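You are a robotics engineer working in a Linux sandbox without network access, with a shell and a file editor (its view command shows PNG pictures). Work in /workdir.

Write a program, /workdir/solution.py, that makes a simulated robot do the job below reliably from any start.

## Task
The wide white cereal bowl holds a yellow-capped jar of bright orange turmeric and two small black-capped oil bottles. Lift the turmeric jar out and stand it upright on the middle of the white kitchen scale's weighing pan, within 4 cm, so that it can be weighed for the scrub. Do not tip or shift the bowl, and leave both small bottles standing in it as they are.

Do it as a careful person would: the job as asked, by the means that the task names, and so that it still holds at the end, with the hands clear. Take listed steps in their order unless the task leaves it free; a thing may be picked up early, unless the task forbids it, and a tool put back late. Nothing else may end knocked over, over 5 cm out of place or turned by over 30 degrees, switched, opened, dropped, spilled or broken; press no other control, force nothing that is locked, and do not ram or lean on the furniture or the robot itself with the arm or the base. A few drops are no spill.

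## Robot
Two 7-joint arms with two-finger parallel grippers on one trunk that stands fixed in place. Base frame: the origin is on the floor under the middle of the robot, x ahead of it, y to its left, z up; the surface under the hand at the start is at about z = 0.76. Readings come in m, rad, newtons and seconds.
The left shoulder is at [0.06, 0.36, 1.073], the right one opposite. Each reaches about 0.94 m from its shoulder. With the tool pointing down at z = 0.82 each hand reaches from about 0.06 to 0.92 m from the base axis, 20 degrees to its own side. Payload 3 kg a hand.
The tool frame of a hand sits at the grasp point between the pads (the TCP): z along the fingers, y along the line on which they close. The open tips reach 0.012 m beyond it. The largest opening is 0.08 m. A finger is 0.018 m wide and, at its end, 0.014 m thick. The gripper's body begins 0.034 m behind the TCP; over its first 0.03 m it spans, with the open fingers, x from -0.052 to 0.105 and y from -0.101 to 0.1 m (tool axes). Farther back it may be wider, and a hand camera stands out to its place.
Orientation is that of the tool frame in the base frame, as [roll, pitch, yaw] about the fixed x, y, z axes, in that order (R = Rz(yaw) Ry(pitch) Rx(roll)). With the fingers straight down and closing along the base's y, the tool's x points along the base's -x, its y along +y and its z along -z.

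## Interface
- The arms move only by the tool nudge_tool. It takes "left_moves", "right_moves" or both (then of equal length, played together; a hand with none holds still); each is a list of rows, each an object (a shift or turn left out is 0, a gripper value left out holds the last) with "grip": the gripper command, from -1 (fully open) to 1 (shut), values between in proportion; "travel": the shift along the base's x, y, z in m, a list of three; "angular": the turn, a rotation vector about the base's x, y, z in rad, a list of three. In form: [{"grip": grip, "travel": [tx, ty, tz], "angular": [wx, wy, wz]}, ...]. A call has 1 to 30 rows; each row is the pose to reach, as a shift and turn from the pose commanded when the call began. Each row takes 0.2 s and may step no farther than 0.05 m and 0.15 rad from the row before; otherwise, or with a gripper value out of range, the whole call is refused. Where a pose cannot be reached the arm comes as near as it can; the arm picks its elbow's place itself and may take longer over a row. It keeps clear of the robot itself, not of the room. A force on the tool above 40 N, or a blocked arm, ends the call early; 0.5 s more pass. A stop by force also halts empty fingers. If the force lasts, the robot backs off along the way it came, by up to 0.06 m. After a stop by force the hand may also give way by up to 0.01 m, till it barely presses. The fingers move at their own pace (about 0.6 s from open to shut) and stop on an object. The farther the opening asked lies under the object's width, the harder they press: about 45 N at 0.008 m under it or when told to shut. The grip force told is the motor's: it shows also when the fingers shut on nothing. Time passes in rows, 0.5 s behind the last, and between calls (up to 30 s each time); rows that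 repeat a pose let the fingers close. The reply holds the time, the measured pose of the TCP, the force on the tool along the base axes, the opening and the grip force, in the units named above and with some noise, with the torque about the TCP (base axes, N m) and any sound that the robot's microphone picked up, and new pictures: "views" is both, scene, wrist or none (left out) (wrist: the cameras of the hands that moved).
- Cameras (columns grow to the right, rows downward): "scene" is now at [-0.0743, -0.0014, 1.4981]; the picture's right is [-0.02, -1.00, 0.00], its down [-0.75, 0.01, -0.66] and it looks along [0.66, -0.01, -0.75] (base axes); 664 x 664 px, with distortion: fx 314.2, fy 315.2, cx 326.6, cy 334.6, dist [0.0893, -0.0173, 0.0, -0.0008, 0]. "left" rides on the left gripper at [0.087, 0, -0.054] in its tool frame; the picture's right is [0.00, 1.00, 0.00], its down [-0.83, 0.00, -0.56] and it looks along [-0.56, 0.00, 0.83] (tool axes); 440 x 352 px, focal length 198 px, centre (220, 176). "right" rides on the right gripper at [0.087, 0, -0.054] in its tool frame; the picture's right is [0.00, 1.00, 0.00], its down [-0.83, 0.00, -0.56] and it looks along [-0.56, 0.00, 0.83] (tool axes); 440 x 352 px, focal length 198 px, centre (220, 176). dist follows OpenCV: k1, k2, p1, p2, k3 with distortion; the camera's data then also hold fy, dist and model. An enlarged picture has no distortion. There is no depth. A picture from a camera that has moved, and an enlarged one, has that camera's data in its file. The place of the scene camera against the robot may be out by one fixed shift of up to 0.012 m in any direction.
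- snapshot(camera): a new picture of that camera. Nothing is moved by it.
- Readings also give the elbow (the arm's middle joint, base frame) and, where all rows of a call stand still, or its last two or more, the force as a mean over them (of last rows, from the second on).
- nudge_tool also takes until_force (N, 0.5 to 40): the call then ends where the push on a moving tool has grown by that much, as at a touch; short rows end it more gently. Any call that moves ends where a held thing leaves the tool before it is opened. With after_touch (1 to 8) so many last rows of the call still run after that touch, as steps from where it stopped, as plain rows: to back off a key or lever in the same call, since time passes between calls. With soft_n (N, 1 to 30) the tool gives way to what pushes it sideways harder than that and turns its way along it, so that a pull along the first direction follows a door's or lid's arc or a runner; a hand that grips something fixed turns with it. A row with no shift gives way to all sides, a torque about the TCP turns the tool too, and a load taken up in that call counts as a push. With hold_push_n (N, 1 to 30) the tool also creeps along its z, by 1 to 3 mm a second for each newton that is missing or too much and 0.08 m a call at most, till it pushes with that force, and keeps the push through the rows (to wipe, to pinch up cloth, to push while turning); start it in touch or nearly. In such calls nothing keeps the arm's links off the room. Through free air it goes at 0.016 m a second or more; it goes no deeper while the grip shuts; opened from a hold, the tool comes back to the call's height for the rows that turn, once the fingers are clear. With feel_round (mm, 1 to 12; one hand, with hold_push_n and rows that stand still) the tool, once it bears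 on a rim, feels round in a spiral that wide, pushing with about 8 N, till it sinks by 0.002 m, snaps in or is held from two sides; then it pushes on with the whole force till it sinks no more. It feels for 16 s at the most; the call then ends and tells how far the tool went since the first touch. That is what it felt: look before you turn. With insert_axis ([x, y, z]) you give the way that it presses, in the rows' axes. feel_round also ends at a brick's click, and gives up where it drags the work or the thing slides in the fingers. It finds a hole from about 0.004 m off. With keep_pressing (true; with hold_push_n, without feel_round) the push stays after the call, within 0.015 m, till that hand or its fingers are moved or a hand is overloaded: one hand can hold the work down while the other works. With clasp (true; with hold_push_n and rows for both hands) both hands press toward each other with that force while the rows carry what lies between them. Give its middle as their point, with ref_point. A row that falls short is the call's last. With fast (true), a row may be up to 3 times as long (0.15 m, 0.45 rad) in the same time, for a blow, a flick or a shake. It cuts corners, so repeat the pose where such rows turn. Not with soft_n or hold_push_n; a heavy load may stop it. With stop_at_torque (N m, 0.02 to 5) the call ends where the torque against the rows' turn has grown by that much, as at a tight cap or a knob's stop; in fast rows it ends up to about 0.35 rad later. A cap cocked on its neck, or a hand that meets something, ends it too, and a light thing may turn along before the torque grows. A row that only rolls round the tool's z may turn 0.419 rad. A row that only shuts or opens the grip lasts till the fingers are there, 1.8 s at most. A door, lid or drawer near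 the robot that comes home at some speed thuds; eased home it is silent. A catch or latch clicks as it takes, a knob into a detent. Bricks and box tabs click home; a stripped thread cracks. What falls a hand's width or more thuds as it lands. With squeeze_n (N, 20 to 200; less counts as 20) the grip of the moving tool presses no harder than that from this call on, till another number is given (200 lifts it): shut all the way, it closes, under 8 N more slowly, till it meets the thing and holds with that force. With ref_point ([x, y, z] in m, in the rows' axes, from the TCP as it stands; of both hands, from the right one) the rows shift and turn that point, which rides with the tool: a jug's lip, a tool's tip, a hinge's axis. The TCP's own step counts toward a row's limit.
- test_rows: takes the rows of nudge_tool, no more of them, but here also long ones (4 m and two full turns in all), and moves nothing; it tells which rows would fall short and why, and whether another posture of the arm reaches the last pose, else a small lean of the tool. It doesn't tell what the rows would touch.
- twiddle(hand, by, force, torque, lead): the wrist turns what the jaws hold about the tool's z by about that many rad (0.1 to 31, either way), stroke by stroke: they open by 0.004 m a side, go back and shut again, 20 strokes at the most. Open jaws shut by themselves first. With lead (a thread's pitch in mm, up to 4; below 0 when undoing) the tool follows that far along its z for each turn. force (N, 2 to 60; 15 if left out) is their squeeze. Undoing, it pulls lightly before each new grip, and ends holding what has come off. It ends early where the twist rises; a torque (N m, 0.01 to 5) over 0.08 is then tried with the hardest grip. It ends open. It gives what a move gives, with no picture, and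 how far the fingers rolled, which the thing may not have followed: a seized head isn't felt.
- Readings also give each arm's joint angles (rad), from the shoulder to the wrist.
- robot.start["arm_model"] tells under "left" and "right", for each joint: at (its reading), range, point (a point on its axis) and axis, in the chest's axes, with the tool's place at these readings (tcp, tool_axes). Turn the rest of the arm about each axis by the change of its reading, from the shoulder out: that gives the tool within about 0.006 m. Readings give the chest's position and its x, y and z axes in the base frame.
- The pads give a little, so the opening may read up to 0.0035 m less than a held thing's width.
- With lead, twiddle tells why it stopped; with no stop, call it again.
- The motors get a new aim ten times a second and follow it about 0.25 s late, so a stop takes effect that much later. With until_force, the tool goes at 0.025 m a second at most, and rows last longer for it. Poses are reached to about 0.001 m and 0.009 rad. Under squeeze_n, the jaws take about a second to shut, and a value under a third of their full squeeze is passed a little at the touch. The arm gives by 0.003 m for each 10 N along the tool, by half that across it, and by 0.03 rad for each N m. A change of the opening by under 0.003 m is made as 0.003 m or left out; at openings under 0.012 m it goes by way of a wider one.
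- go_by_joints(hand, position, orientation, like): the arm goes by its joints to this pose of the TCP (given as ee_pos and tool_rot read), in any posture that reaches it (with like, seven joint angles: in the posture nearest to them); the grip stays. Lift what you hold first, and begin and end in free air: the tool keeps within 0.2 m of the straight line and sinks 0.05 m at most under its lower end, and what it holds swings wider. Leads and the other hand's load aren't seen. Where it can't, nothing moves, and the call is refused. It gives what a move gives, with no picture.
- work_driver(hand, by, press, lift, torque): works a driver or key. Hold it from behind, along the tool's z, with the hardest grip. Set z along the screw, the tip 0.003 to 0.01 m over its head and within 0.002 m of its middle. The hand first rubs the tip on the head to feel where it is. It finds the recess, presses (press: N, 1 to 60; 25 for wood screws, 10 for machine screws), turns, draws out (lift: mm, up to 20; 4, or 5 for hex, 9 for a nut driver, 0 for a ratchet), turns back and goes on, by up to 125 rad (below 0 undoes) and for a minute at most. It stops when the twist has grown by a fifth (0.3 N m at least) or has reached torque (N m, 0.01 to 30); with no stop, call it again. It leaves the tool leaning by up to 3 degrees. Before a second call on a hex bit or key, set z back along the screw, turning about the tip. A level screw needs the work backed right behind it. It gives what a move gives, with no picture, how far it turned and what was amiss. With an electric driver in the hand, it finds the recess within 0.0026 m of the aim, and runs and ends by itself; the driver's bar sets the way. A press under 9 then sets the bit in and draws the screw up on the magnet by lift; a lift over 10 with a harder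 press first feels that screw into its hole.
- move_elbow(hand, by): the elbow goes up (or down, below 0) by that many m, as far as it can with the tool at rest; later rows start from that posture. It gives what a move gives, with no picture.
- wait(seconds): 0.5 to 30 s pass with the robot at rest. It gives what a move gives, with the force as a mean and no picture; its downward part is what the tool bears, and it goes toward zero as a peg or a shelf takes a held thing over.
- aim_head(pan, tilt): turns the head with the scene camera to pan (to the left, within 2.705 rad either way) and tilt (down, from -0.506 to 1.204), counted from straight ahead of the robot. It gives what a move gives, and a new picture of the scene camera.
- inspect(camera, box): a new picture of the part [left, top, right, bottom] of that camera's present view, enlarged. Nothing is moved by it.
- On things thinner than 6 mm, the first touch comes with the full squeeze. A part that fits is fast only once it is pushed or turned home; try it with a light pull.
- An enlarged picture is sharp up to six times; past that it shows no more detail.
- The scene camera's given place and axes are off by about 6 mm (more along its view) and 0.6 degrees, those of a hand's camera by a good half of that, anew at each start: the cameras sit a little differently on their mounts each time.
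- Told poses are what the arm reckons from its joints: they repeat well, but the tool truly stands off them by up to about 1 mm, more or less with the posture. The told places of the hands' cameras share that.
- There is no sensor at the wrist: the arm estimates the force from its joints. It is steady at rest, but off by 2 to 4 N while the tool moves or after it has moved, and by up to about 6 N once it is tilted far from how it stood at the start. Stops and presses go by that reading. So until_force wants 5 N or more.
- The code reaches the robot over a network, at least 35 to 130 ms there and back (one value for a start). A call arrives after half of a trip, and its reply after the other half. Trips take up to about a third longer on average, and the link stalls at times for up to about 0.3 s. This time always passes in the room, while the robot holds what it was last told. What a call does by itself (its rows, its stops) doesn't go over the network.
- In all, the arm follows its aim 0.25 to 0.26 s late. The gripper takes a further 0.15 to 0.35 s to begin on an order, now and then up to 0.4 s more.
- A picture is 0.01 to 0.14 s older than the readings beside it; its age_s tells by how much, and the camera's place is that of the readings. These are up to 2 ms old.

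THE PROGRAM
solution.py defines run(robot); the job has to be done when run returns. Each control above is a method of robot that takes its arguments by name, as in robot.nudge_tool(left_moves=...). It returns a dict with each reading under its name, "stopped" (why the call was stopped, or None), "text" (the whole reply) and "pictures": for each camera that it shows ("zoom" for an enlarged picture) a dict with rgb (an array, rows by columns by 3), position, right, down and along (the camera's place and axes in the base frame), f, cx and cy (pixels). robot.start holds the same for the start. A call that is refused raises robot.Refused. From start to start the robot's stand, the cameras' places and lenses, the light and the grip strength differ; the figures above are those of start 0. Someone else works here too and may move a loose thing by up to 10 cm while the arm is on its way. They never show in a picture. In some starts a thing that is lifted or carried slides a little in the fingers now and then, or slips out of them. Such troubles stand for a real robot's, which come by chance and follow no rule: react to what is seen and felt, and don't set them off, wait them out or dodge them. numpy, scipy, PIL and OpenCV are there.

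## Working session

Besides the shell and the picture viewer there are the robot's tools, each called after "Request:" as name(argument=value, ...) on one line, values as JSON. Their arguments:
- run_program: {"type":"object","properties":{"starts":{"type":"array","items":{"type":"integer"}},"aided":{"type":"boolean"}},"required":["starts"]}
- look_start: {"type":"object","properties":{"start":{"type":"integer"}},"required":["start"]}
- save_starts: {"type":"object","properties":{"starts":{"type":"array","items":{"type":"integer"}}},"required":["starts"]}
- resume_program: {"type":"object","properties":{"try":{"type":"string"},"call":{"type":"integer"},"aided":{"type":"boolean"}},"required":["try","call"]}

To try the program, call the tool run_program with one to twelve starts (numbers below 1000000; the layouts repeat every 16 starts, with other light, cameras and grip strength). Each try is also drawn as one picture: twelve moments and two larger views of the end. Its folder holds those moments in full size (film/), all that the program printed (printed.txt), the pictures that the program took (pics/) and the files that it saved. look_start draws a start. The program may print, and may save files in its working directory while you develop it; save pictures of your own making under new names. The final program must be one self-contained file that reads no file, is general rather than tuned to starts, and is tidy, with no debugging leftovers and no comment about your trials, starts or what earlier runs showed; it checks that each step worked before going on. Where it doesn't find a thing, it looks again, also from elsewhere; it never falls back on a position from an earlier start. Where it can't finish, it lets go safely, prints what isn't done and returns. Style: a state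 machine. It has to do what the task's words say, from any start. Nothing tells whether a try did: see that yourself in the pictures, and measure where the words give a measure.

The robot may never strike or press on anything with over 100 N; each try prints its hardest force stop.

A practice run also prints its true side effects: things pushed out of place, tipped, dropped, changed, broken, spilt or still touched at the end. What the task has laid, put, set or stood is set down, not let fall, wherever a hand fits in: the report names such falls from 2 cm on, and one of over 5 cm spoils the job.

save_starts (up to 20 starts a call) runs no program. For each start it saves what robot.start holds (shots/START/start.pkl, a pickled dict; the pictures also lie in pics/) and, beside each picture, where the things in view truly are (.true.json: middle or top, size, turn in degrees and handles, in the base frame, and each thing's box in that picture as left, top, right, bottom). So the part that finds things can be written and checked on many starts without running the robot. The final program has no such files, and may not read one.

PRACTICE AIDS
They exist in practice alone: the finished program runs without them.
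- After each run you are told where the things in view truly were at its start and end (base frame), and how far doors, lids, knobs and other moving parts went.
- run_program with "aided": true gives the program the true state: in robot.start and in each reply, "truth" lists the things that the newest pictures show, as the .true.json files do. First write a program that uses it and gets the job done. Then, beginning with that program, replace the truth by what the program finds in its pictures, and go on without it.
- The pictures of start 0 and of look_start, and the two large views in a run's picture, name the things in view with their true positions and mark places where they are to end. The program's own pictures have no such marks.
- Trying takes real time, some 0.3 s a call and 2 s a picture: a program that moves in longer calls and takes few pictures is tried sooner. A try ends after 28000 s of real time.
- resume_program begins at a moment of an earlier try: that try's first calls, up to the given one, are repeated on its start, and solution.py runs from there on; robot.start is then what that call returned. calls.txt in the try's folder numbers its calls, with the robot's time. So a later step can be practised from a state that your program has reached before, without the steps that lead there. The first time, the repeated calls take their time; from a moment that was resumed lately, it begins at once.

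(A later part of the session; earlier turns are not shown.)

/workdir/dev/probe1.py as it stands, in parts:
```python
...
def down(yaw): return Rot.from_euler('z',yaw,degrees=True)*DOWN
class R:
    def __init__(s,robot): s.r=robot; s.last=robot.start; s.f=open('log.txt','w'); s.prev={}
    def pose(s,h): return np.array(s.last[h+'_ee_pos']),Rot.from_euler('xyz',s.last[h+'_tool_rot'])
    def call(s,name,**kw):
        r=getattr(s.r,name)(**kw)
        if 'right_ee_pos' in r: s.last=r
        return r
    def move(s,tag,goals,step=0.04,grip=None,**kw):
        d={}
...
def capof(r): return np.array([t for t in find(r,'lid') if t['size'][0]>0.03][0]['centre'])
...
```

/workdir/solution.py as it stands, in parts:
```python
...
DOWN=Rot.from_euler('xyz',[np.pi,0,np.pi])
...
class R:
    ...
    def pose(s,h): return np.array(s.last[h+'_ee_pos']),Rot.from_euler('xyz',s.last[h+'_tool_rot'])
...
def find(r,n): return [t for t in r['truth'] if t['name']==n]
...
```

Request:
run_program(starts=[0,1,2,3,4,5], aided=true)

```text
start 0: the program ran to its end; ended at 28 s after 17 calls; force stops 0; side effects: none; picture: runs/004_start0/film.png
truly, at the start (base frame, m): turmeric jar middle [0.53, 0.083, 0.82], turned -90.0 degrees; kitchen scale pan top [0.743, -0.175, 0.778], turned -90.0 degrees; cereal bowl middle [0.53, 0.1, 0.794], turned -90.0 degrees; lavender oil bottle middle [0.539, 0.118, 0.809], turned -87.0 degrees; tea tree oil bottle middle [0.508, 0.112, 0.812], turned -95.0 degrees; lid middle [0.531, 0.086, 0.864], turned -90.0 degrees; lid middle [0.539, 0.118, 0.843], turned -87.0 degrees; lid middle [0.508, 0.113, 0.846], turned -95.0 degrees; mixing spatula middle [0.72, 0.125, 0.762], turned -12.0 degrees; kitchen scale tare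 button middle [0.639, -0.23, 0.779], slid to -0.0 (shut 0.0, open 0.002); large measuring spoon middle [0.765, 0.258, 0.769], turned 20.0 degrees; kitchen scale middle [0.725, -0.175, 0.769], turned -90.0 degrees; quilted glass jar middle [0.761, 0.351, 0.811], turned -90.0 degrees; medium measuring spoon middle [0.759, 0.05, 0.766], turned 7.0 degrees; small measuring spoon middle [0.741, 0.001, 0.765], turned -2.0 degrees; honey bottle middle [0.766, 0.441, 0.788], turned -66.0 degrees
truly, at the end (base frame, m): turmeric jar middle [0.753, -0.164, 0.828], turned -106.0 degrees; kitchen scale pan top [0.743, -0.175, 0.778], turned -90.0 degrees; cereal bowl middle [0.53, 0.1, 0.794], turned -90.0 degrees; lavender oil bottle middle [0.541, 0.117, 0.808], turned -83.0 degrees; tea tree oil bottle middle [0.511, 0.107, 0.808], turned -99.0 degrees; lid middle [0.753, -0.164, 0.872], turned -106.0 degrees; kitchen scale middle [0.725, -0.175, 0.769], turned -90.0 degrees; kitchen scale tare button middle [0.639, -0.23, 0.779], slid to -0.0 (shut 0.0, open 0.002); small measuring spoon middle [0.741, 0.001, 0.765], turned -2.0 degrees; medium measuring spoon middle [0.759, 0.05, 0.766], turned 7.0 degrees; face cloth middle [0.994, -0.144, 0.763], its own corners [[0.839, 0.014, 0.763], [0.836, -0.288, 0.763], [1.14, -0.296, 0.763], [1.142, 0.006, 0.763]], 100% lying open; mixing spatula middle [0.72, 0.125, 0.762], turned -12.0 degrees; lid middle [0.541, 0.116, 0.843], turned -83.0 degrees; vanilla cap middle [0.71, 0.645, 0.858], turned -78.0 degrees; ramekin middle [0.965, 0.07, 0.783], turned -90.0 degrees; lid middle [0.511, 0.107, 0.843], turned -99.0 degrees
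truly, parts that move: kitchen scale tare button slides from 0 (shut) to 2 (open) mm: -0 at the start, -0 to -0 on the way, -0 at the end

start 1: the program ran to its end; ended at 29 s after 17 calls; force stops 0; side effects: none; picture: runs/004_start1/film.png
truly, at the start (base frame, m): turmeric jar middle [0.48, 0.133, 0.82], turned -90.0 degrees; kitchen scale pan top [0.693, -0.125, 0.778], turned -90.0 degrees; cereal bowl middle [0.48, 0.15, 0.794], turned -90.0 degrees; lavender oil bottle middle [0.489, 0.168, 0.809], turned -87.0 degrees; tea tree oil bottle middle [0.458, 0.162, 0.812], turned -95.0 degrees; kitchen scale tare button middle [0.589, -0.18, 0.779], slid to -0.0 (shut 0.0, open 0.002); lid middle [0.481, 0.136, 0.864], turned -90.0 degrees; lid middle [0.489, 0.168, 0.843], turned -87.0 degrees; kitchen scale middle [0.675, -0.125, 0.769], turned -90.0 degrees; lid middle [0.458, 0.163, 0.846], turned -95.0 degrees; quilted glass jar middle [0.711, 0.401, 0.811], turned -90.0 degrees; mixing spatula middle [0.67, 0.175, 0.762], turned -12.0 degrees; large measuring spoon middle [0.715, 0.308, 0.769], turned 20.0 degrees; medium measuring spoon middle [0.709, 0.1, 0.766], turned 7.0 degrees; honey bottle middle [0.716, 0.491, 0.788], turned -66.0 degrees; small measuring spoon middle [0.691, 0.051, 0.765], turned -2.0 degrees
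truly, at the end (base frame, m): turmeric jar middle [0.692, -0.131, 0.828], turned -90.0 degrees; kitchen scale pan top [0.693, -0.125, 0.778], turned -90.0 degrees; cereal bowl middle [0.48, 0.15, 0.794], turned -90.0 degrees; lavender oil bottle middle [0.49, 0.167, 0.808], turned -84.0 degrees; tea tree oil bottle middle [0.461, 0.156, 0.808], turned -99.0 degrees; lid middle [0.692, -0.131, 0.872], turned -90.0 degrees; kitchen scale middle [0.675, -0.125, 0.769], turned -90.0 degrees; kitchen scale tare button middle [0.589, -0.18, 0.779], slid to -0.0 (shut 0.0, open 0.002); small measuring spoon middle [0.691, 0.051, 0.765], turned -2.0 degrees; medium measuring spoon middle [0.709, 0.1, 0.766], turned 7.0 degrees; face cloth middle [0.944, -0.094, 0.763], its own corners [[0.789, 0.064, 0.763], [0.786, -0.238, 0.763], [1.09, -0.246, 0.763], [1.092, 0.056, 0.763]], 100% lying open; mixing spatula middle [0.67, 0.175, 0.762], turned -12.0 degrees; lid middle [0.49, 0.167, 0.843], turned -84.0 degrees; honey bottle middle [0.716, 0.491, 0.788], turned -66.0 degrees; ramekin middle [0.915, 0.12, 0.783], turned -90.0 degrees; lid middle [0.461, 0.156, 0.843], turned -99.0 degrees
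truly, parts that move: kitchen scale tare button slides from 0 (shut) to 2 (open) mm: -0 at the start, -0 to -0 on the way, -0 at the end

start 2: the program ran to its end; ended at 31 s after 17 calls; force stops 0; side effects: none; picture: runs/004_start2/film.png
truly, at the start (base frame, m): turmeric jar middle [0.53, 0.133, 0.82], turned -90.0 degrees; kitchen scale pan top [0.743, -0.125, 0.778], turned -90.0 degrees; cereal bowl middle [0.53, 0.15, 0.794], turned -90.0 degrees; lavender oil bottle middle [0.539, 0.168, 0.809], turned -87.0 degrees; tea tree oil bottle middle [0.508, 0.162, 0.812], turned -95.0 degrees; lid middle [0.539, 0.168, 0.843], turned -87.0 degrees; lid middle [0.531, 0.136, 0.864], turned -90.0 degrees; lid middle [0.508, 0.163, 0.846], turned -95.0 degrees; mixing spatula middle [0.72, 0.175, 0.762], turned -12.0 degrees; large measuring spoon middle [0.765, 0.308, 0.769], turned 20.0 degrees; quilted glass jar middle [0.761, 0.401, 0.811], turned -90.0 degrees; kitchen scale tare button middle [0.639, -0.18, 0.779], slid to -0.0 (shut 0.0, open 0.002); medium measuring spoon middle [0.759, 0.1, 0.766], turned 7.0 degrees; small measuring spoon middle [0.741, 0.051, 0.765], turned -2.0 degrees; honey bottle middle [0.766, 0.491, 0.788], turned -66.0 degrees; kitchen scale middle [0.725, -0.125, 0.769], turned -90.0 degrees
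truly, at the end (base frame, m): turmeric jar middle [0.743, -0.129, 0.828], turned -90.0 degrees; kitchen scale pan top [0.743, -0.125, 0.778], turned -90.0 degrees; cereal bowl middle [0.53, 0.15, 0.794], turned -90.0 degrees; lavender oil bottle middle [0.54, 0.167, 0.808], turned -85.0 degrees; tea tree oil bottle middle [0.511, 0.156, 0.808], turned -102.0 degrees; lid middle [0.743, -0.129, 0.872], turned -90.0 degrees; kitchen scale middle [0.725, -0.125, 0.769], turned -90.0 degrees; kitchen scale tare button middle [0.639, -0.18, 0.779], slid to -0.0 (shut 0.0, open 0.002); small measuring spoon middle [0.741, 0.051, 0.765], turned -2.0 degrees; medium measuring spoon middle [0.759, 0.1, 0.766], turned 7.0 degrees; face cloth middle [0.994, -0.094, 0.763], its own corners [[0.839, 0.064, 0.763], [0.836, -0.238, 0.763], [1.14, -0.246, 0.763], [1.142, 0.056, 0.763]], 100% lying open; mixing spatula middle [0.72, 0.175, 0.762], turned -12.0 degrees; lid middle [0.54, 0.166, 0.843], turned -85.0 degrees; ramekin middle [0.965, 0.12, 0.783], turned -90.0 degrees; lid middle [0.51, 0.156, 0.843], turned -102.0 degrees; vanilla cap middle [0.71, 0.695, 0.858], turned -78.0 degrees
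truly, parts that move: kitchen scale tare button slides from 0 (shut) to 2 (open) mm: -0 at the start, -0 to -0 on the way, -0 at the end; second window handle turns from 0 (shut) to 90 (open) degrees: 0 at the start, 0 to 0 on the way, 0 at the end

start 3: the program ran to its end; ended at 32 s after 17 calls; force stops 0; side effects: none; picture: runs/004_start3/film.png
truly, at the start (base frame, m): turmeric jar middle [0.53, 0.083, 0.82], turned -90.0 degrees; kitchen scale pan top [0.743, -0.175, 0.778], turned -90.0 degrees; cereal bowl middle [0.53, 0.1, 0.794], turned -90.0 degrees; lavender oil bottle middle [0.539, 0.118, 0.809], turned -87.0 degrees; tea tree oil bottle middle [0.508, 0.112, 0.812], turned -95.0 degrees; kitchen scale tare button middle [0.639, -0.23, 0.779], slid to -0.0 (shut 0.0, open 0.002); lid middle [0.531, 0.086, 0.864], turned -90.0 degrees; lid middle [0.508, 0.113, 0.846], turned -95.0 degrees; lid middle [0.539, 0.118, 0.843], turned -87.0 degrees; kitchen scale middle [0.725, -0.175, 0.769], turned -90.0 degrees; small measuring spoon middle [0.741, 0.001, 0.765], turned -2.0 degrees; mixing spatula middle [0.72, 0.125, 0.762], turned -12.0 degrees; quilted glass jar middle [0.761, 0.351, 0.811], turned -90.0 degrees; medium measuring spoon middle [0.759, 0.05, 0.766], turned 7.0 degrees; large measuring spoon middle [0.765, 0.258, 0.769], turned 20.0 degrees; honey bottle middle [0.766, 0.441, 0.788], turned -66.0 degrees
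truly, at the end (base frame, m): turmeric jar middle [0.743, -0.179, 0.828], turned -90.0 degrees; kitchen scale pan top [0.743, -0.175, 0.778], turned -90.0 degrees; cereal bowl middle [0.53, 0.1, 0.794], turned -90.0 degrees; lavender oil bottle middle [0.539, 0.117, 0.808], turned -86.0 degrees; tea tree oil bottle middle [0.51, 0.105, 0.809], turned -103.0 degrees; lid middle [0.743, -0.179, 0.872], turned -90.0 degrees; kitchen scale middle [0.725, -0.175, 0.769], turned -90.0 degrees; kitchen scale tare button middle [0.639, -0.23, 0.779], slid to -0.0 (shut 0.0, open 0.002); small measuring spoon middle [0.741, 0.001, 0.765], turned -2.0 degrees; medium measuring spoon middle [0.759, 0.05, 0.766], turned 7.0 degrees; face cloth middle [0.994, -0.144, 0.763], its own corners [[0.839, 0.014, 0.763], [0.836, -0.288, 0.763], [1.14, -0.296, 0.763], [1.142, 0.006, 0.763]], 100% lying open; mixing spatula middle [0.72, 0.125, 0.762], turned -12.0 degrees; vanilla cap middle [0.71, 0.645, 0.858], turned -78.0 degrees; lid middle [0.539, 0.116, 0.843], turned -86.0 degrees; lid middle [0.511, 0.102, 0.843], turned -103.0 degrees; ramekin middle [0.965, 0.07, 0.783], turned -90.0 degrees
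truly, parts that move: kitchen scale tare button slides from 0 (shut) to 2 (open) mm: -0 at the start, -0 to -0 on the way, -0 at the end

start 4: the program ran to its end; ended at 29 s after 17 calls; force stops 0; side effects: none; picture: runs/004_start4/film.png
truly, at the start (base frame, m): turmeric jar middle [0.48, 0.133, 0.82], turned -90.0 degrees; kitchen scale pan top [0.693, -0.125, 0.778], turned -90.0 degrees; cereal bowl middle [0.48, 0.15, 0.794], turned -90.0 degrees; lavender oil bottle middle [0.489, 0.168, 0.809], turned -87.0 degrees; tea tree oil bottle middle [0.458, 0.162, 0.812], turned -95.0 degrees; lid middle [0.481, 0.136, 0.864], turned -90.0 degrees; lid middle [0.489, 0.168, 0.843], turned -87.0 degrees; lid middle [0.458, 0.163, 0.846], turned -95.0 degrees; kitchen scale tare button middle [0.589, -0.18, 0.779], slid to -0.0 (shut 0.0, open 0.002); kitchen scale middle [0.675, -0.125, 0.769], turned -90.0 degrees; mixing spatula middle [0.67, 0.175, 0.762], turned -12.0 degrees; large measuring spoon middle [0.715, 0.308, 0.769], turned 20.0 degrees; quilted glass jar middle [0.711, 0.401, 0.811], turned -90.0 degrees; medium measuring spoon middle [0.709, 0.1, 0.766], turned 7.0 degrees; small measuring spoon middle [0.691, 0.051, 0.765], turned -2.0 degrees; honey bottle middle [0.716, 0.491, 0.788], turned -66.0 degrees
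truly, at the end (base frame, m): turmeric jar middle [0.683, -0.137, 0.828], turned -92.0 degrees; kitchen scale pan top [0.693, -0.125, 0.778], turned -90.0 degrees; cereal bowl middle [0.48, 0.15, 0.794], turned -90.0 degrees; lavender oil bottle middle [0.491, 0.167, 0.809], turned -86.0 degrees; tea tree oil bottle middle [0.46, 0.16, 0.809], turned -104.0 degrees; lid middle [0.683, -0.137, 0.872], turned -92.0 degrees; kitchen scale middle [0.675, -0.125, 0.769], turned -90.0 degrees; kitchen scale tare button middle [0.589, -0.18, 0.779], slid to -0.0 (shut 0.0, open 0.002); small measuring spoon middle [0.691, 0.051, 0.765], turned -2.0 degrees; medium measuring spoon middle [0.709, 0.1, 0.766], turned 7.0 degrees; face cloth middle [0.944, -0.094, 0.763], its own corners [[0.789, 0.064, 0.763], [0.786, -0.238, 0.763], [1.09, -0.246, 0.763], [1.092, 0.056, 0.763]], 100% lying open; mixing spatula middle [0.67, 0.175, 0.762], turned -12.0 degrees; lid middle [0.492, 0.165, 0.843], turned -86.0 degrees; honey bottle middle [0.716, 0.491, 0.788], turned -66.0 degrees; ramekin middle [0.915, 0.12, 0.783], turned -90.0 degrees; quilted glass jar middle [0.711, 0.401, 0.811], turned -90.0 degrees
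truly, parts that move: kitchen scale tare button slides from 0 (shut) to 2 (open) mm: -0 at the start, -0 to -0 on the way, -0 at the end

start 5: the program ran to its end; ended at 30 s after 17 calls; force stops 0; side effects: none; picture: runs/004_start5/film.png
truly, at the start (base frame, m): turmeric jar middle [0.53, 0.134, 0.82], turned -90.0 degrees; kitchen scale pan top [0.743, -0.125, 0.778], turned -90.0 degrees; cereal bowl middle [0.53, 0.15, 0.794], turned -90.0 degrees; lavender oil bottle middle [0.539, 0.169, 0.809], turned -87.0 degrees; tea tree oil bottle middle [0.508, 0.163, 0.812], turned -95.0 degrees; lid middle [0.539, 0.168, 0.843], turned -87.0 degrees; lid middle [0.531, 0.136, 0.864], turned -90.0 degrees; lid middle [0.508, 0.163, 0.846], turned -95.0 degrees; kitchen scale tare button middle [0.639, -0.18, 0.779], slid to -0.0 (shut 0.0, open 0.002); mixing spatula middle [0.72, 0.175, 0.762], turned -12.0 degrees; quilted glass jar middle [0.761, 0.401, 0.811], turned -90.0 degrees; large measuring spoon middle [0.765, 0.308, 0.769], turned 20.0 degrees; kitchen scale middle [0.725, -0.125, 0.769], turned -90.0 degrees; medium measuring spoon middle [0.759, 0.1, 0.766], turned 7.0 degrees; honey bottle middle [0.766, 0.491, 0.788], turned -66.0 degrees; small measuring spoon middle [0.741, 0.051, 0.765], turned -2.0 degrees
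truly, at the end (base frame, m): turmeric jar middle [0.743, -0.131, 0.828], turned -90.0 degrees; kitchen scale pan top [0.743, -0.125, 0.778], turned -90.0 degrees; cereal bowl middle [0.53, 0.15, 0.794], turned -90.0 degrees; lavender oil bottle middle [0.54, 0.167, 0.808], turned -85.0 degrees; tea tree oil bottle middle [0.51, 0.156, 0.808], turned -104.0 degrees; lid middle [0.743, -0.131, 0.872], turned -90.0 degrees; kitchen scale middle [0.725, -0.125, 0.769], turned -90.0 degrees; kitchen scale tare button middle [0.639, -0.18, 0.779], slid to -0.0 (shut 0.0, open 0.002); small measuring spoon middle [0.741, 0.051, 0.765], turned -2.0 degrees; medium measuring spoon middle [0.759, 0.1, 0.766], turned 7.0 degrees; face cloth middle [0.994, -0.094, 0.763], its own corners [[0.839, 0.064, 0.763], [0.836, -0.238, 0.763], [1.14, -0.246, 0.763], [1.142, 0.056, 0.763]], 100% lying open; mixing spatula middle [0.72, 0.175, 0.762], turned -12.0 degrees; lid middle [0.539, 0.167, 0.843], turned -85.0 degrees; lid middle [0.51, 0.154, 0.843], turned -104.0 degrees; ramekin middle [0.965, 0.12, 0.783], turned -90.0 degrees; honey bottle middle [0.766, 0.491, 0.788], turned -66.0 degrees
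truly, parts that move: kitchen scale tare button slides from 0 (shut) to 2 (open) mm: -0 at the start, -0 to -0 on the way, -0 at the end
```

```bash
cd /workdir; ls runs/004_start0; for s in 0 4; do echo == $s; cut -c1-230 $(find runs/004_start$s -name log.txt) | sed 's/the force on the tool changed.*tool got/TOUCH/' | tail -n +5; done; grep -h MOVED $(find runs/004_* -name log.txt) | grep -v oil
```

```text
calls.txt
film
film.png
log.txt
pics
printed.txt
solution.py
== 0
down 9.7 None [0.5301, 0.086, 0.8622] [1.2, 1.5, 1.0] 0.0799 0.1 jar [([-0.0, -0.003, -0.042], 3)]
shut 11.0 None [0.5316, 0.0859, 0.862] [-0.7, 0.0, -0.1] 0.0389 45.1 jar [([-0.001, -0.002, -0.042], 3)]
lift 12.3 None [0.5311, 0.086, 0.8752] [-0.6, -1.5, -0.8] 0.0383 40.2 jar [([0.001, -0.001, -0.056], 4)]
     MOVED lavender oil bottle [0.001 0.002 0.001] -86.0 3
     MOVED tea tree oil bottle [ 0.001  0.001 -0.001] -95.0 4
lift 13.7 None [0.5306, 0.0856, 0.8924] [-0.4, -0.2, -4.1] 0.0386 41.8 jar [([0.0, -0.002, -0.056], 4)]
     MOVED lavender oil bottle [ 0.002 -0.002 -0.001] -84.0 3
     MOVED tea tree oil bottle [ 0.002  0.    -0.001] -97.0 6
lift 15.1 None [0.5309, 0.086, 0.9145] [1.4, -0.1, -4.0] 0.038 39.7 jar [([0.001, -0.002, -0.056], 4)]
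     MOVED tea tree oil bottle [ 0.001 -0.002 -0.001] -100.0 5
lift 16.4 None [0.531, 0.0861, 0.9344] [0.5, -1.1, -4.8] 0.038 40.4 jar [([0.001, -0.002, -0.056], 4)]
     MOVED lavender oil bottle [-0.001 -0.001 -0.001] -83.0 1
     MOVED tea tree oil bottle [-0.001 -0.004 -0.001] -99.0 0
lift 18.4 None [0.5315, 0.0863, 0.9738] [-0.5, -1.0, -2.4] 0.038 39.5 jar [([0.001, -0.001, -0.057], 4)]
carry 20.4 None [0.6368, -0.0444, 0.9536] [-0.1, 0.1, -2.0] 0.038 40.3 jar [([0.0, -0.002, -0.057], 4)]
carry 22.3 None [0.7428, -0.1753, 0.9352] [-1.1, -0.5, -2.0] 0.038 39.8 jar [([0.001, -0.001, -0.056], 4)]
lower 23.3 None [0.7432, -0.1757, 0.8972] [1.2, 0.5, -1.7] 0.038 40.2 jar [([0.001, -0.001, -0.056], 4)]
touch 25.1 stopped in row 6 (right hand): TOUCH [0.7433, -0.1748, 0.8853] [0.0, 0.7, -0.2] 0.038 40.1 jar
open 26.8 None [0.7432, -0.175, 0.885] [-0.6, -0.1, -0.3] 0.0799 0.0 jar [([0.01, 0.011, -0.057], 0)]
up 28.3 None [0.7429, -0.1743, 0.9784] [-0.3, -1.4, 0.3] 0.0799 0.0 jar [([0.01, 0.01, -0.15], 0)]
== 4
down 9.6 None [0.4812, 0.136, 0.8619] [0.4, 1.4, 1.0] 0.08 0.1 jar [([-0.001, -0.003, -0.042], 3)]
shut 11.0 None [0.4812, 0.1361, 0.862] [0.5, 2.0, 0.0] 0.039 32.1 jar [([-0.001, -0.003, -0.042], 3)]
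lift 12.1 None [0.4811, 0.1359, 0.8742] [0.1, 1.7, -4.1] 0.0402 32.3 jar [([-0.005, -0.006, -0.043], 9)]
     MOVED tea tree oil bottle [ 0.001  0.    -0.002] -102.0 4
lift 13.4 None [0.4808, 0.1357, 0.8942] [0.4, 1.3, -2.0] 0.0402 32.3 jar [([-0.005, -0.006, -0.043], 8)]
     MOVED lavender oil bottle [ 0.002 -0.001  0.   ] -86.0 4
     MOVED tea tree oil bottle [ 0.001 -0.002 -0.001] -104.0 3
lift 14.8 None [0.4808, 0.1365, 0.9146] [-0.7, -0.2, -2.7] 0.04 32.3 jar [([-0.005, -0.007, -0.044], 9)]
lift 16.1 None [0.4804, 0.1363, 0.9334] [0.1, 1.0, -2.4] 0.04 32.3 jar [([-0.004, -0.006, -0.043], 9)]
lift 18.1 None [0.482, 0.1353, 0.9733] [-0.9, 2.0, -2.4] 0.04 31.5 jar [([-0.005, -0.006, -0.043], 9)]
carry 20.0 None [0.5862, 0.0058, 0.9542] [-0.4, 1.6, -1.7] 0.04 31.6 jar [([-0.004, -0.006, -0.043], 8)]
carry 22.0 None [0.6929, -0.1248, 0.9345] [1.5, 2.5, -1.3] 0.04 32.1 jar [([-0.005, -0.005, -0.043], 8)]
lower 22.9 None [0.6935, -0.125, 0.8982] [0.7, 0.9, -0.2] 0.04 31.4 jar [([-0.005, -0.006, -0.043], 9)]
touch 25.8 stopped in row 11 (right hand): TOUCH [0.6933, -0.1253, 0.8732] [-0.2, 1.1, 0.6] 0.0398 32.1 j
open 26.9 None [0.6933, -0.1253, 0.8732] [-0.2, 1.1, 0.8] 0.0798 0.0 jar [([-0.01, -0.011, -0.045], 1)]
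up 28.7 None [0.6924, -0.1246, 0.9779] [1.2, 1.5, -1.2] 0.0798 0.0 jar [([-0.009, -0.012, -0.15], 0)]
```

```bash
cd /workdir; python3 - <<'E'
s=open('dev/probe1.py').read()
s=s.replace("        if 'right_ee_pos' in r: s.last=r\n","        if 'right_ee_pos' in r: s.last=r\n        s.log.append(r); pickle.dump(s.log,open('log.pkl','wb'))\n").replace("s.prev={}","s.prev={}; s.log=[robot.start]")
head=s[:s.index('def run')]
open('dev/probehead.py','w').write(head)
open('solution.py','w').write(head+'''
def zoom(s,cam,p,half):
    c=s.call('snapshot',camera=cam)['pictures'][cam]; d=p-c['position']; u=c['cx']+c['f']*(d@c['right'])/(d@c['along']); v=c['cy']+c['f']*(d@c['down'])/(d@c['along'])
    h=half*c['f']/(d@c['along']); s.call('inspect',camera=cam,box=[int(u-h),int(v-h),int(u+h),int(v+h)])
def run(robot):
    s=R(robot)
    r=s.move('up',{'right':([0.743,-0.125,1.05],down(0))},views='wrist')
    zoom(s,'scene',np.array([0.741,-0.13,0.828]),0.06)
    c=capof(r)
    s.move('hover',{'right':(c+[0,0,0.04],down(-45))})
    for dz in (-0.008,-0.013,-0.018,-0.022):
        s.move('down',{'right':(c+[0,0,dz],down(-45))},step=0.01,until_force=8)
        r=s.move('shut',{'right':(c+[0,0,dz],down(-45))},grip=1,views='wrist')
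        zoom(s,'scene',c,0.06)
        r=s.move('open',{'right':(c+[0,0,dz],down(-45))},grip=-1)
    s.move('down',{'right':(c+[0,0,-0.045],down(-45))},step=0.002,until_force=6)
    s.move('up',{'right':(c+[0,0,0.1],down(-45))})
    print(open('log.txt').read())
''')
E
```

```text
(no output)
```

Request:
resume_program(try="003_start8", call=18, aided=true)

```text
start 8: the program ran to its end; ended at 49 s after 26 calls; force stops 0; side effects: none; picture: runs/005_start8/film.png
truly, at the start (base frame, m): turmeric jar middle [0.53, 0.133, 0.82], turned -90.0 degrees; kitchen scale pan top [0.743, -0.125, 0.778], turned -90.0 degrees; cereal bowl middle [0.53, 0.15, 0.794], turned -90.0 degrees; lavender oil bottle middle [0.539, 0.168, 0.809], turned -87.0 degrees; tea tree oil bottle middle [0.508, 0.162, 0.812], turned -95.0 degrees; lid middle [0.531, 0.136, 0.864], turned -90.0 degrees; lid middle [0.508, 0.163, 0.846], turned -95.0 degrees; lid middle [0.539, 0.168, 0.843], turned -87.0 degrees; kitchen scale tare button middle [0.639, -0.18, 0.779], slid to -0.0 (shut 0.0, open 0.002); kitchen scale middle [0.725, -0.125, 0.769], turned -90.0 degrees; mixing spatula middle [0.72, 0.175, 0.762], turned -12.0 degrees; small measuring spoon middle [0.741, 0.051, 0.765], turned -2.0 degrees; medium measuring spoon middle [0.759, 0.1, 0.766], turned 7.0 degrees; large measuring spoon middle [0.765, 0.308, 0.769], turned 20.0 degrees
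truly, at the end (base frame, m): turmeric jar middle [0.741, -0.131, 0.828], turned -89.0 degrees; kitchen scale pan top [0.743, -0.125, 0.778], turned -90.0 degrees; cereal bowl middle [0.53, 0.15, 0.794], turned -90.0 degrees; lavender oil bottle middle [0.539, 0.167, 0.808], turned -86.0 degrees; tea tree oil bottle middle [0.513, 0.149, 0.808], turned -100.0 degrees; lid middle [0.741, -0.131, 0.872], turned -89.0 degrees; kitchen scale middle [0.725, -0.125, 0.769], turned -90.0 degrees; kitchen scale tare button middle [0.639, -0.18, 0.779], slid to -0.0 (shut 0.0, open 0.002); small measuring spoon middle [0.741, 0.051, 0.765], turned -2.0 degrees; medium measuring spoon middle [0.759, 0.1, 0.766], turned 7.0 degrees; face cloth middle [0.994, -0.094, 0.763], its own corners [[0.839, 0.064, 0.763], [0.836, -0.238, 0.763], [1.14, -0.246, 0.763], [1.142, 0.056, 0.763]], 100% lying open; mixing spatula middle [0.72, 0.175, 0.762], turned -12.0 degrees; lid middle [0.539, 0.167, 0.843], turned -86.0 degrees; lid middle [0.513, 0.149, 0.842], turned -100.0 degrees; ramekin middle [0.965, 0.12, 0.783], turned -90.0 degrees; honey bottle middle [0.766, 0.491, 0.788], turned -66.0 degrees
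truly, parts that move: kitchen scale tare button slides from 0 (shut) to 2 (open) mm: -0 at the start, -0 to -0 on the way, -0 at the end
up 28.4 None [0.7437, -0.1249, 1.0503] [-1.4, -0.7, -0.9] 0.08 0.0 jar [([-0.003, -0.005, -0.222], 0)]
hover 30.3 None [0.7404, -0.1305, 0.9123] [-1.0, 0.3, -0.7] 0.08 0.1 jar [([0.001, 0.001, -0.084], 0)]
down 32.8 None [0.7413, -0.1301, 0.864] [-0.5, -0.1, 0.0] 0.08 0.0 jar [([-0.0, 0.0, -0.036], 0)]
shut 34.2 None [0.7407, -0.1295, 0.8642] [0.2, -0.8, -0.3] 0.0389 31.1 jar [([0.0, -0.001, -0.036], 0)]
open 35.6 None [0.7412, -0.13, 0.8642] [-0.8, 0.4, -0.8] 0.0798 0.0 jar [([-0.0, 0.0, -0.036], 0)]
down 36.4 None [0.7408, -0.1305, 0.859] [0.1, 0.5, -0.8] 0.0798 0.0 jar [([0.0, 0.001, -0.031], 0)]
shut 37.7 None [0.7414, -0.1299, 0.8586] [-0.1, 0.0, -0.9] 0.0413 31.2 jar [([-0.0, -0.0, -0.031], 0)]
open 39.1 None [0.7414, -0.1301, 0.8594] [0.4, 0.1, -0.6] 0.08 0.0 jar [([-0.0, 0.0, -0.031], 0)]
down 39.8 None [0.74, -0.1294, 0.8534] [-1.1, 0.6, 0.5] 0.08 0.1 jar [([0.001, -0.001, -0.025], 0)]
shut 41.5 None [0.7417, -0.1307, 0.8543] [-0.5, -0.1, 0.3] 0.0414 30.8 jar [([-0.001, -0.0, -0.026], 0)]
open 42.8 None [0.7409, -0.1294, 0.8542] [-1.0, 0.0, 0.5] 0.08 0.0 jar [([0.0, -0.001, -0.026], 0)]
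down 43.6 None [0.7412, -0.1296, 0.8503] [-0.5, 0.8, 0.3] 0.08 0.0 jar [([-0.0, -0.0, -0.022], 0)]
shut 44.9 None [0.7411, -0.1309, 0.8497] [-0.8, 0.2, -1.1] 0.0414 31.0 jar [([-0.0, -0.0, -0.022], 0)]
open 45.8 None [0.7406, -0.1298, 0.8496] [0.1, -0.2, -0.3] 0.08 0.0 jar [([0.0, -0.001, -0.022], 0)]
down 47.3 stopped in row 5 (right hand): the force on the tool changed by as much as was asked; the commanded pose now lies on the row's line, as far along as the tool got [0.7415, -0.13, 0.847] [-0.6, -0.2, 0.5] 0.08 0.1 jar [([-0.001, -0.001, -0.019], 0)]
up 48.6 None [0.7397, -0.1298, 0.9719] [-0.7, -0.1, -0.8] 0.08 0.1 jar [([0.001, -0.001, -0.144], 0)]
```

```bash
cd /workdir; ls runs/005_start8/pics | grep png | tr '\n' ' '; cat > dev/meas.py <<'E'
import pickle,cv2,numpy as np
L=pickle.load(open('runs/005_start8/log.pkl','rb'))
def proj(c,P):
    d=P-c['position']; z=d@c['along']
    return (c['cx']+c['f']*(d@c['right'])/z).astype('f4'),(c['cy']+c.get('fy',c['f'])*(d@c['down'])/z).astype('f4')
z=[r['pictures']['zoom'] for r in L if 'zoom' in r.get('pictures',{})]
print([ (p['rgb'].shape,p['f'],p['cx']) for p in z])
a=np.hstack([cv2.resize(p['rgb'],(600,600)) for p in (z[0],z[3])])
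d=pickle.load(open('shots/1/start.pkl','rb'))['pictures']['right']
g=(np.arange(600)-300)*0.0005
X,Y=np.meshgrid(0.693+g,-0.125+g)
u,v=proj(d,np.dstack([X,Y,X*0+0.778]))
o=cv2.remap(d['rgb'],u-0.5,v-0.5,cv2.INTER_CUBIC)
for k in range(0,600,100): o[k,::4]=(255,0,0); o[::4,k]=(255,0,0)
cv2.imwrite('dev/m.png',np.hstack([a,o])[...,::-1])
E
python3 dev/meas.py
```

```text
023_right.png 023_scene.png 024_right.png 025_scene.png 026_zoom.png 029_right.png 031_scene.png 032_zoom.png 035_right.png 036_scene.png 037_zoom.png 040_right.png 041_scene.png 042_zoom.png 045_right.png 046_scene.png 047_zoom.png [((664, 664, 3), 5639.4, 1140.1), ((664, 664, 3), 5532.4, 1139.6), ((664, 664, 3), 5532.4, 1139.6), ((664, 664, 3), 5532.4, 1139.6), ((664, 664, 3), 5532.4, 1139.6)]
```

View /workdir/dev/m.png

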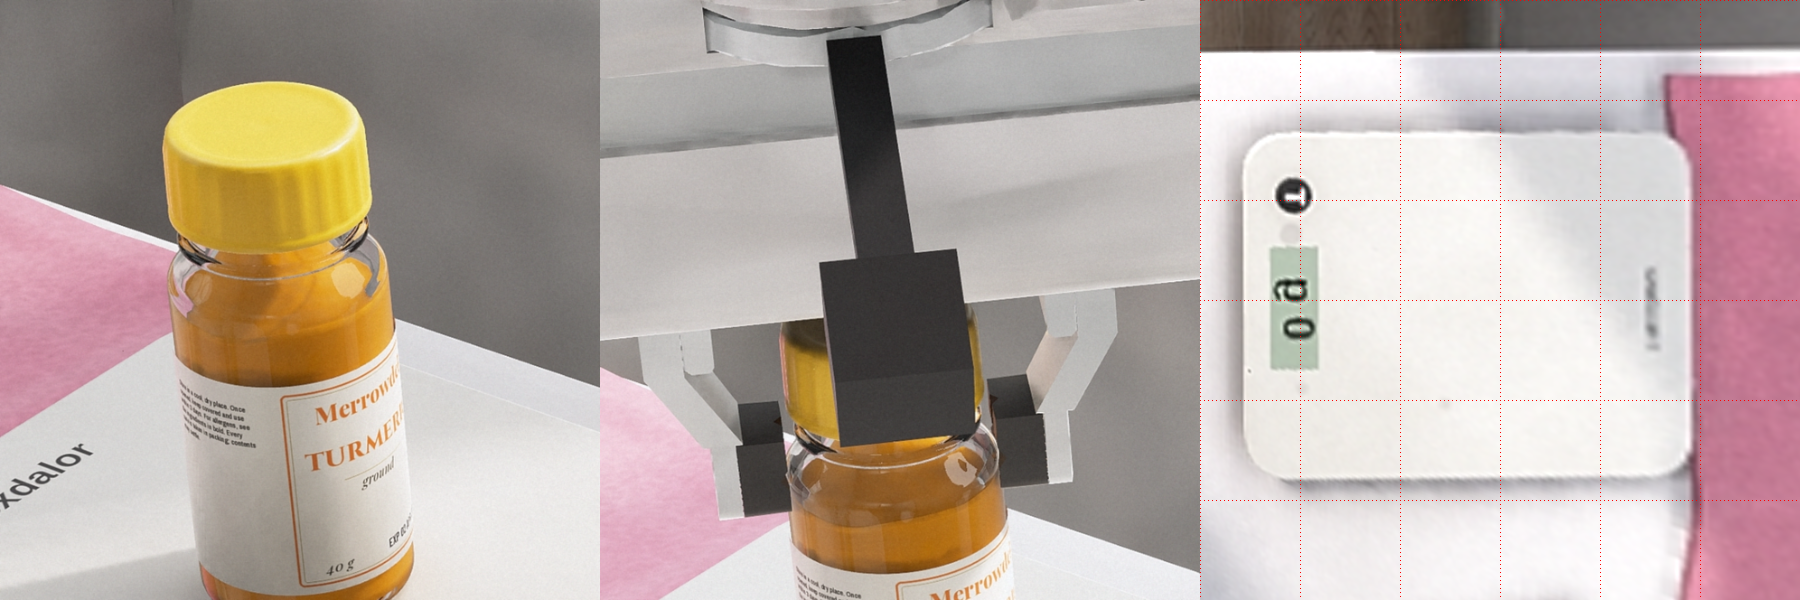

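```bash
cd /workdir; (cat dev/probehead.py; cat <<'E'
def run(robot):
    s=R(robot); V=dict(views='wrist')
    for t in robot.start['truth']: s.prev[t['name']]=t.get('centre')
    c=capof(robot.start)
    q=Rot.from_euler('z',-70,degrees=True)*Rot.from_euler('y',-20,degrees=True)*DOWN
    r=s.move('park',{'left':([0.45,0.52,1.10],q)},**V); c=capof(r)
    r=s.move('view',{'right':(c+[0.03,0.03,0.13],down(45))},**V); c=capof(r)
    r=s.move('hover',{'right':(c+[0,0,0.04],down(104))},**V); c2=capof(r)
    if np.linalg.norm(c-c2)>0.003:
        c=c2; r=s.move('hover',{'right':(c+[0,0,0.04],down(104))},**V); c=capof(r)
    g=c+[0,-0.001,-0.019]
    s.move('down',{'right':(g,down(104))},step=0.01,until_force=8,**V)
    r=s.move('shut',{'right':(g,down(104))},grip=1,**V)
    s.move('lift',{'right':(g+[0,0,0.04],down(104))},step=0.005)
    r=s.move('lift',{'right':(g+[0,0,0.10],down(104))},step=0.008,**V)
    pan=np.array(find(r,'kitchen scale pan')[0]['top'])
    r=s.move('carry',{'right':([(pan[0]+c[0])/2,(pan[1]+c[1])/2,g[2]+0.10],down(104))},step=0.025)
    r=s.move('carry',{'right':(pan+[0,0,0.125],down(104))},step=0.025,**V)
    pan=np.array(find(r,'kitchen scale pan')[0]['top'])
    s.move('lower',{'right':(pan+[0,0,0.11],down(104))},step=0.02)
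    r=s.move('touch',{'right':(pan+[0,0,0.06],down(104))},step=0.003,until_force=6,**V)
    s.move('open',{'right':s.pose('right')},grip=-1)
    s.move('up',{'right':(pan+[0,0,0.17],down(104))},step=0.02,**V)
E
) > solution.py; cp solution.py dev/probe2.py
```

```text
(no output)
```

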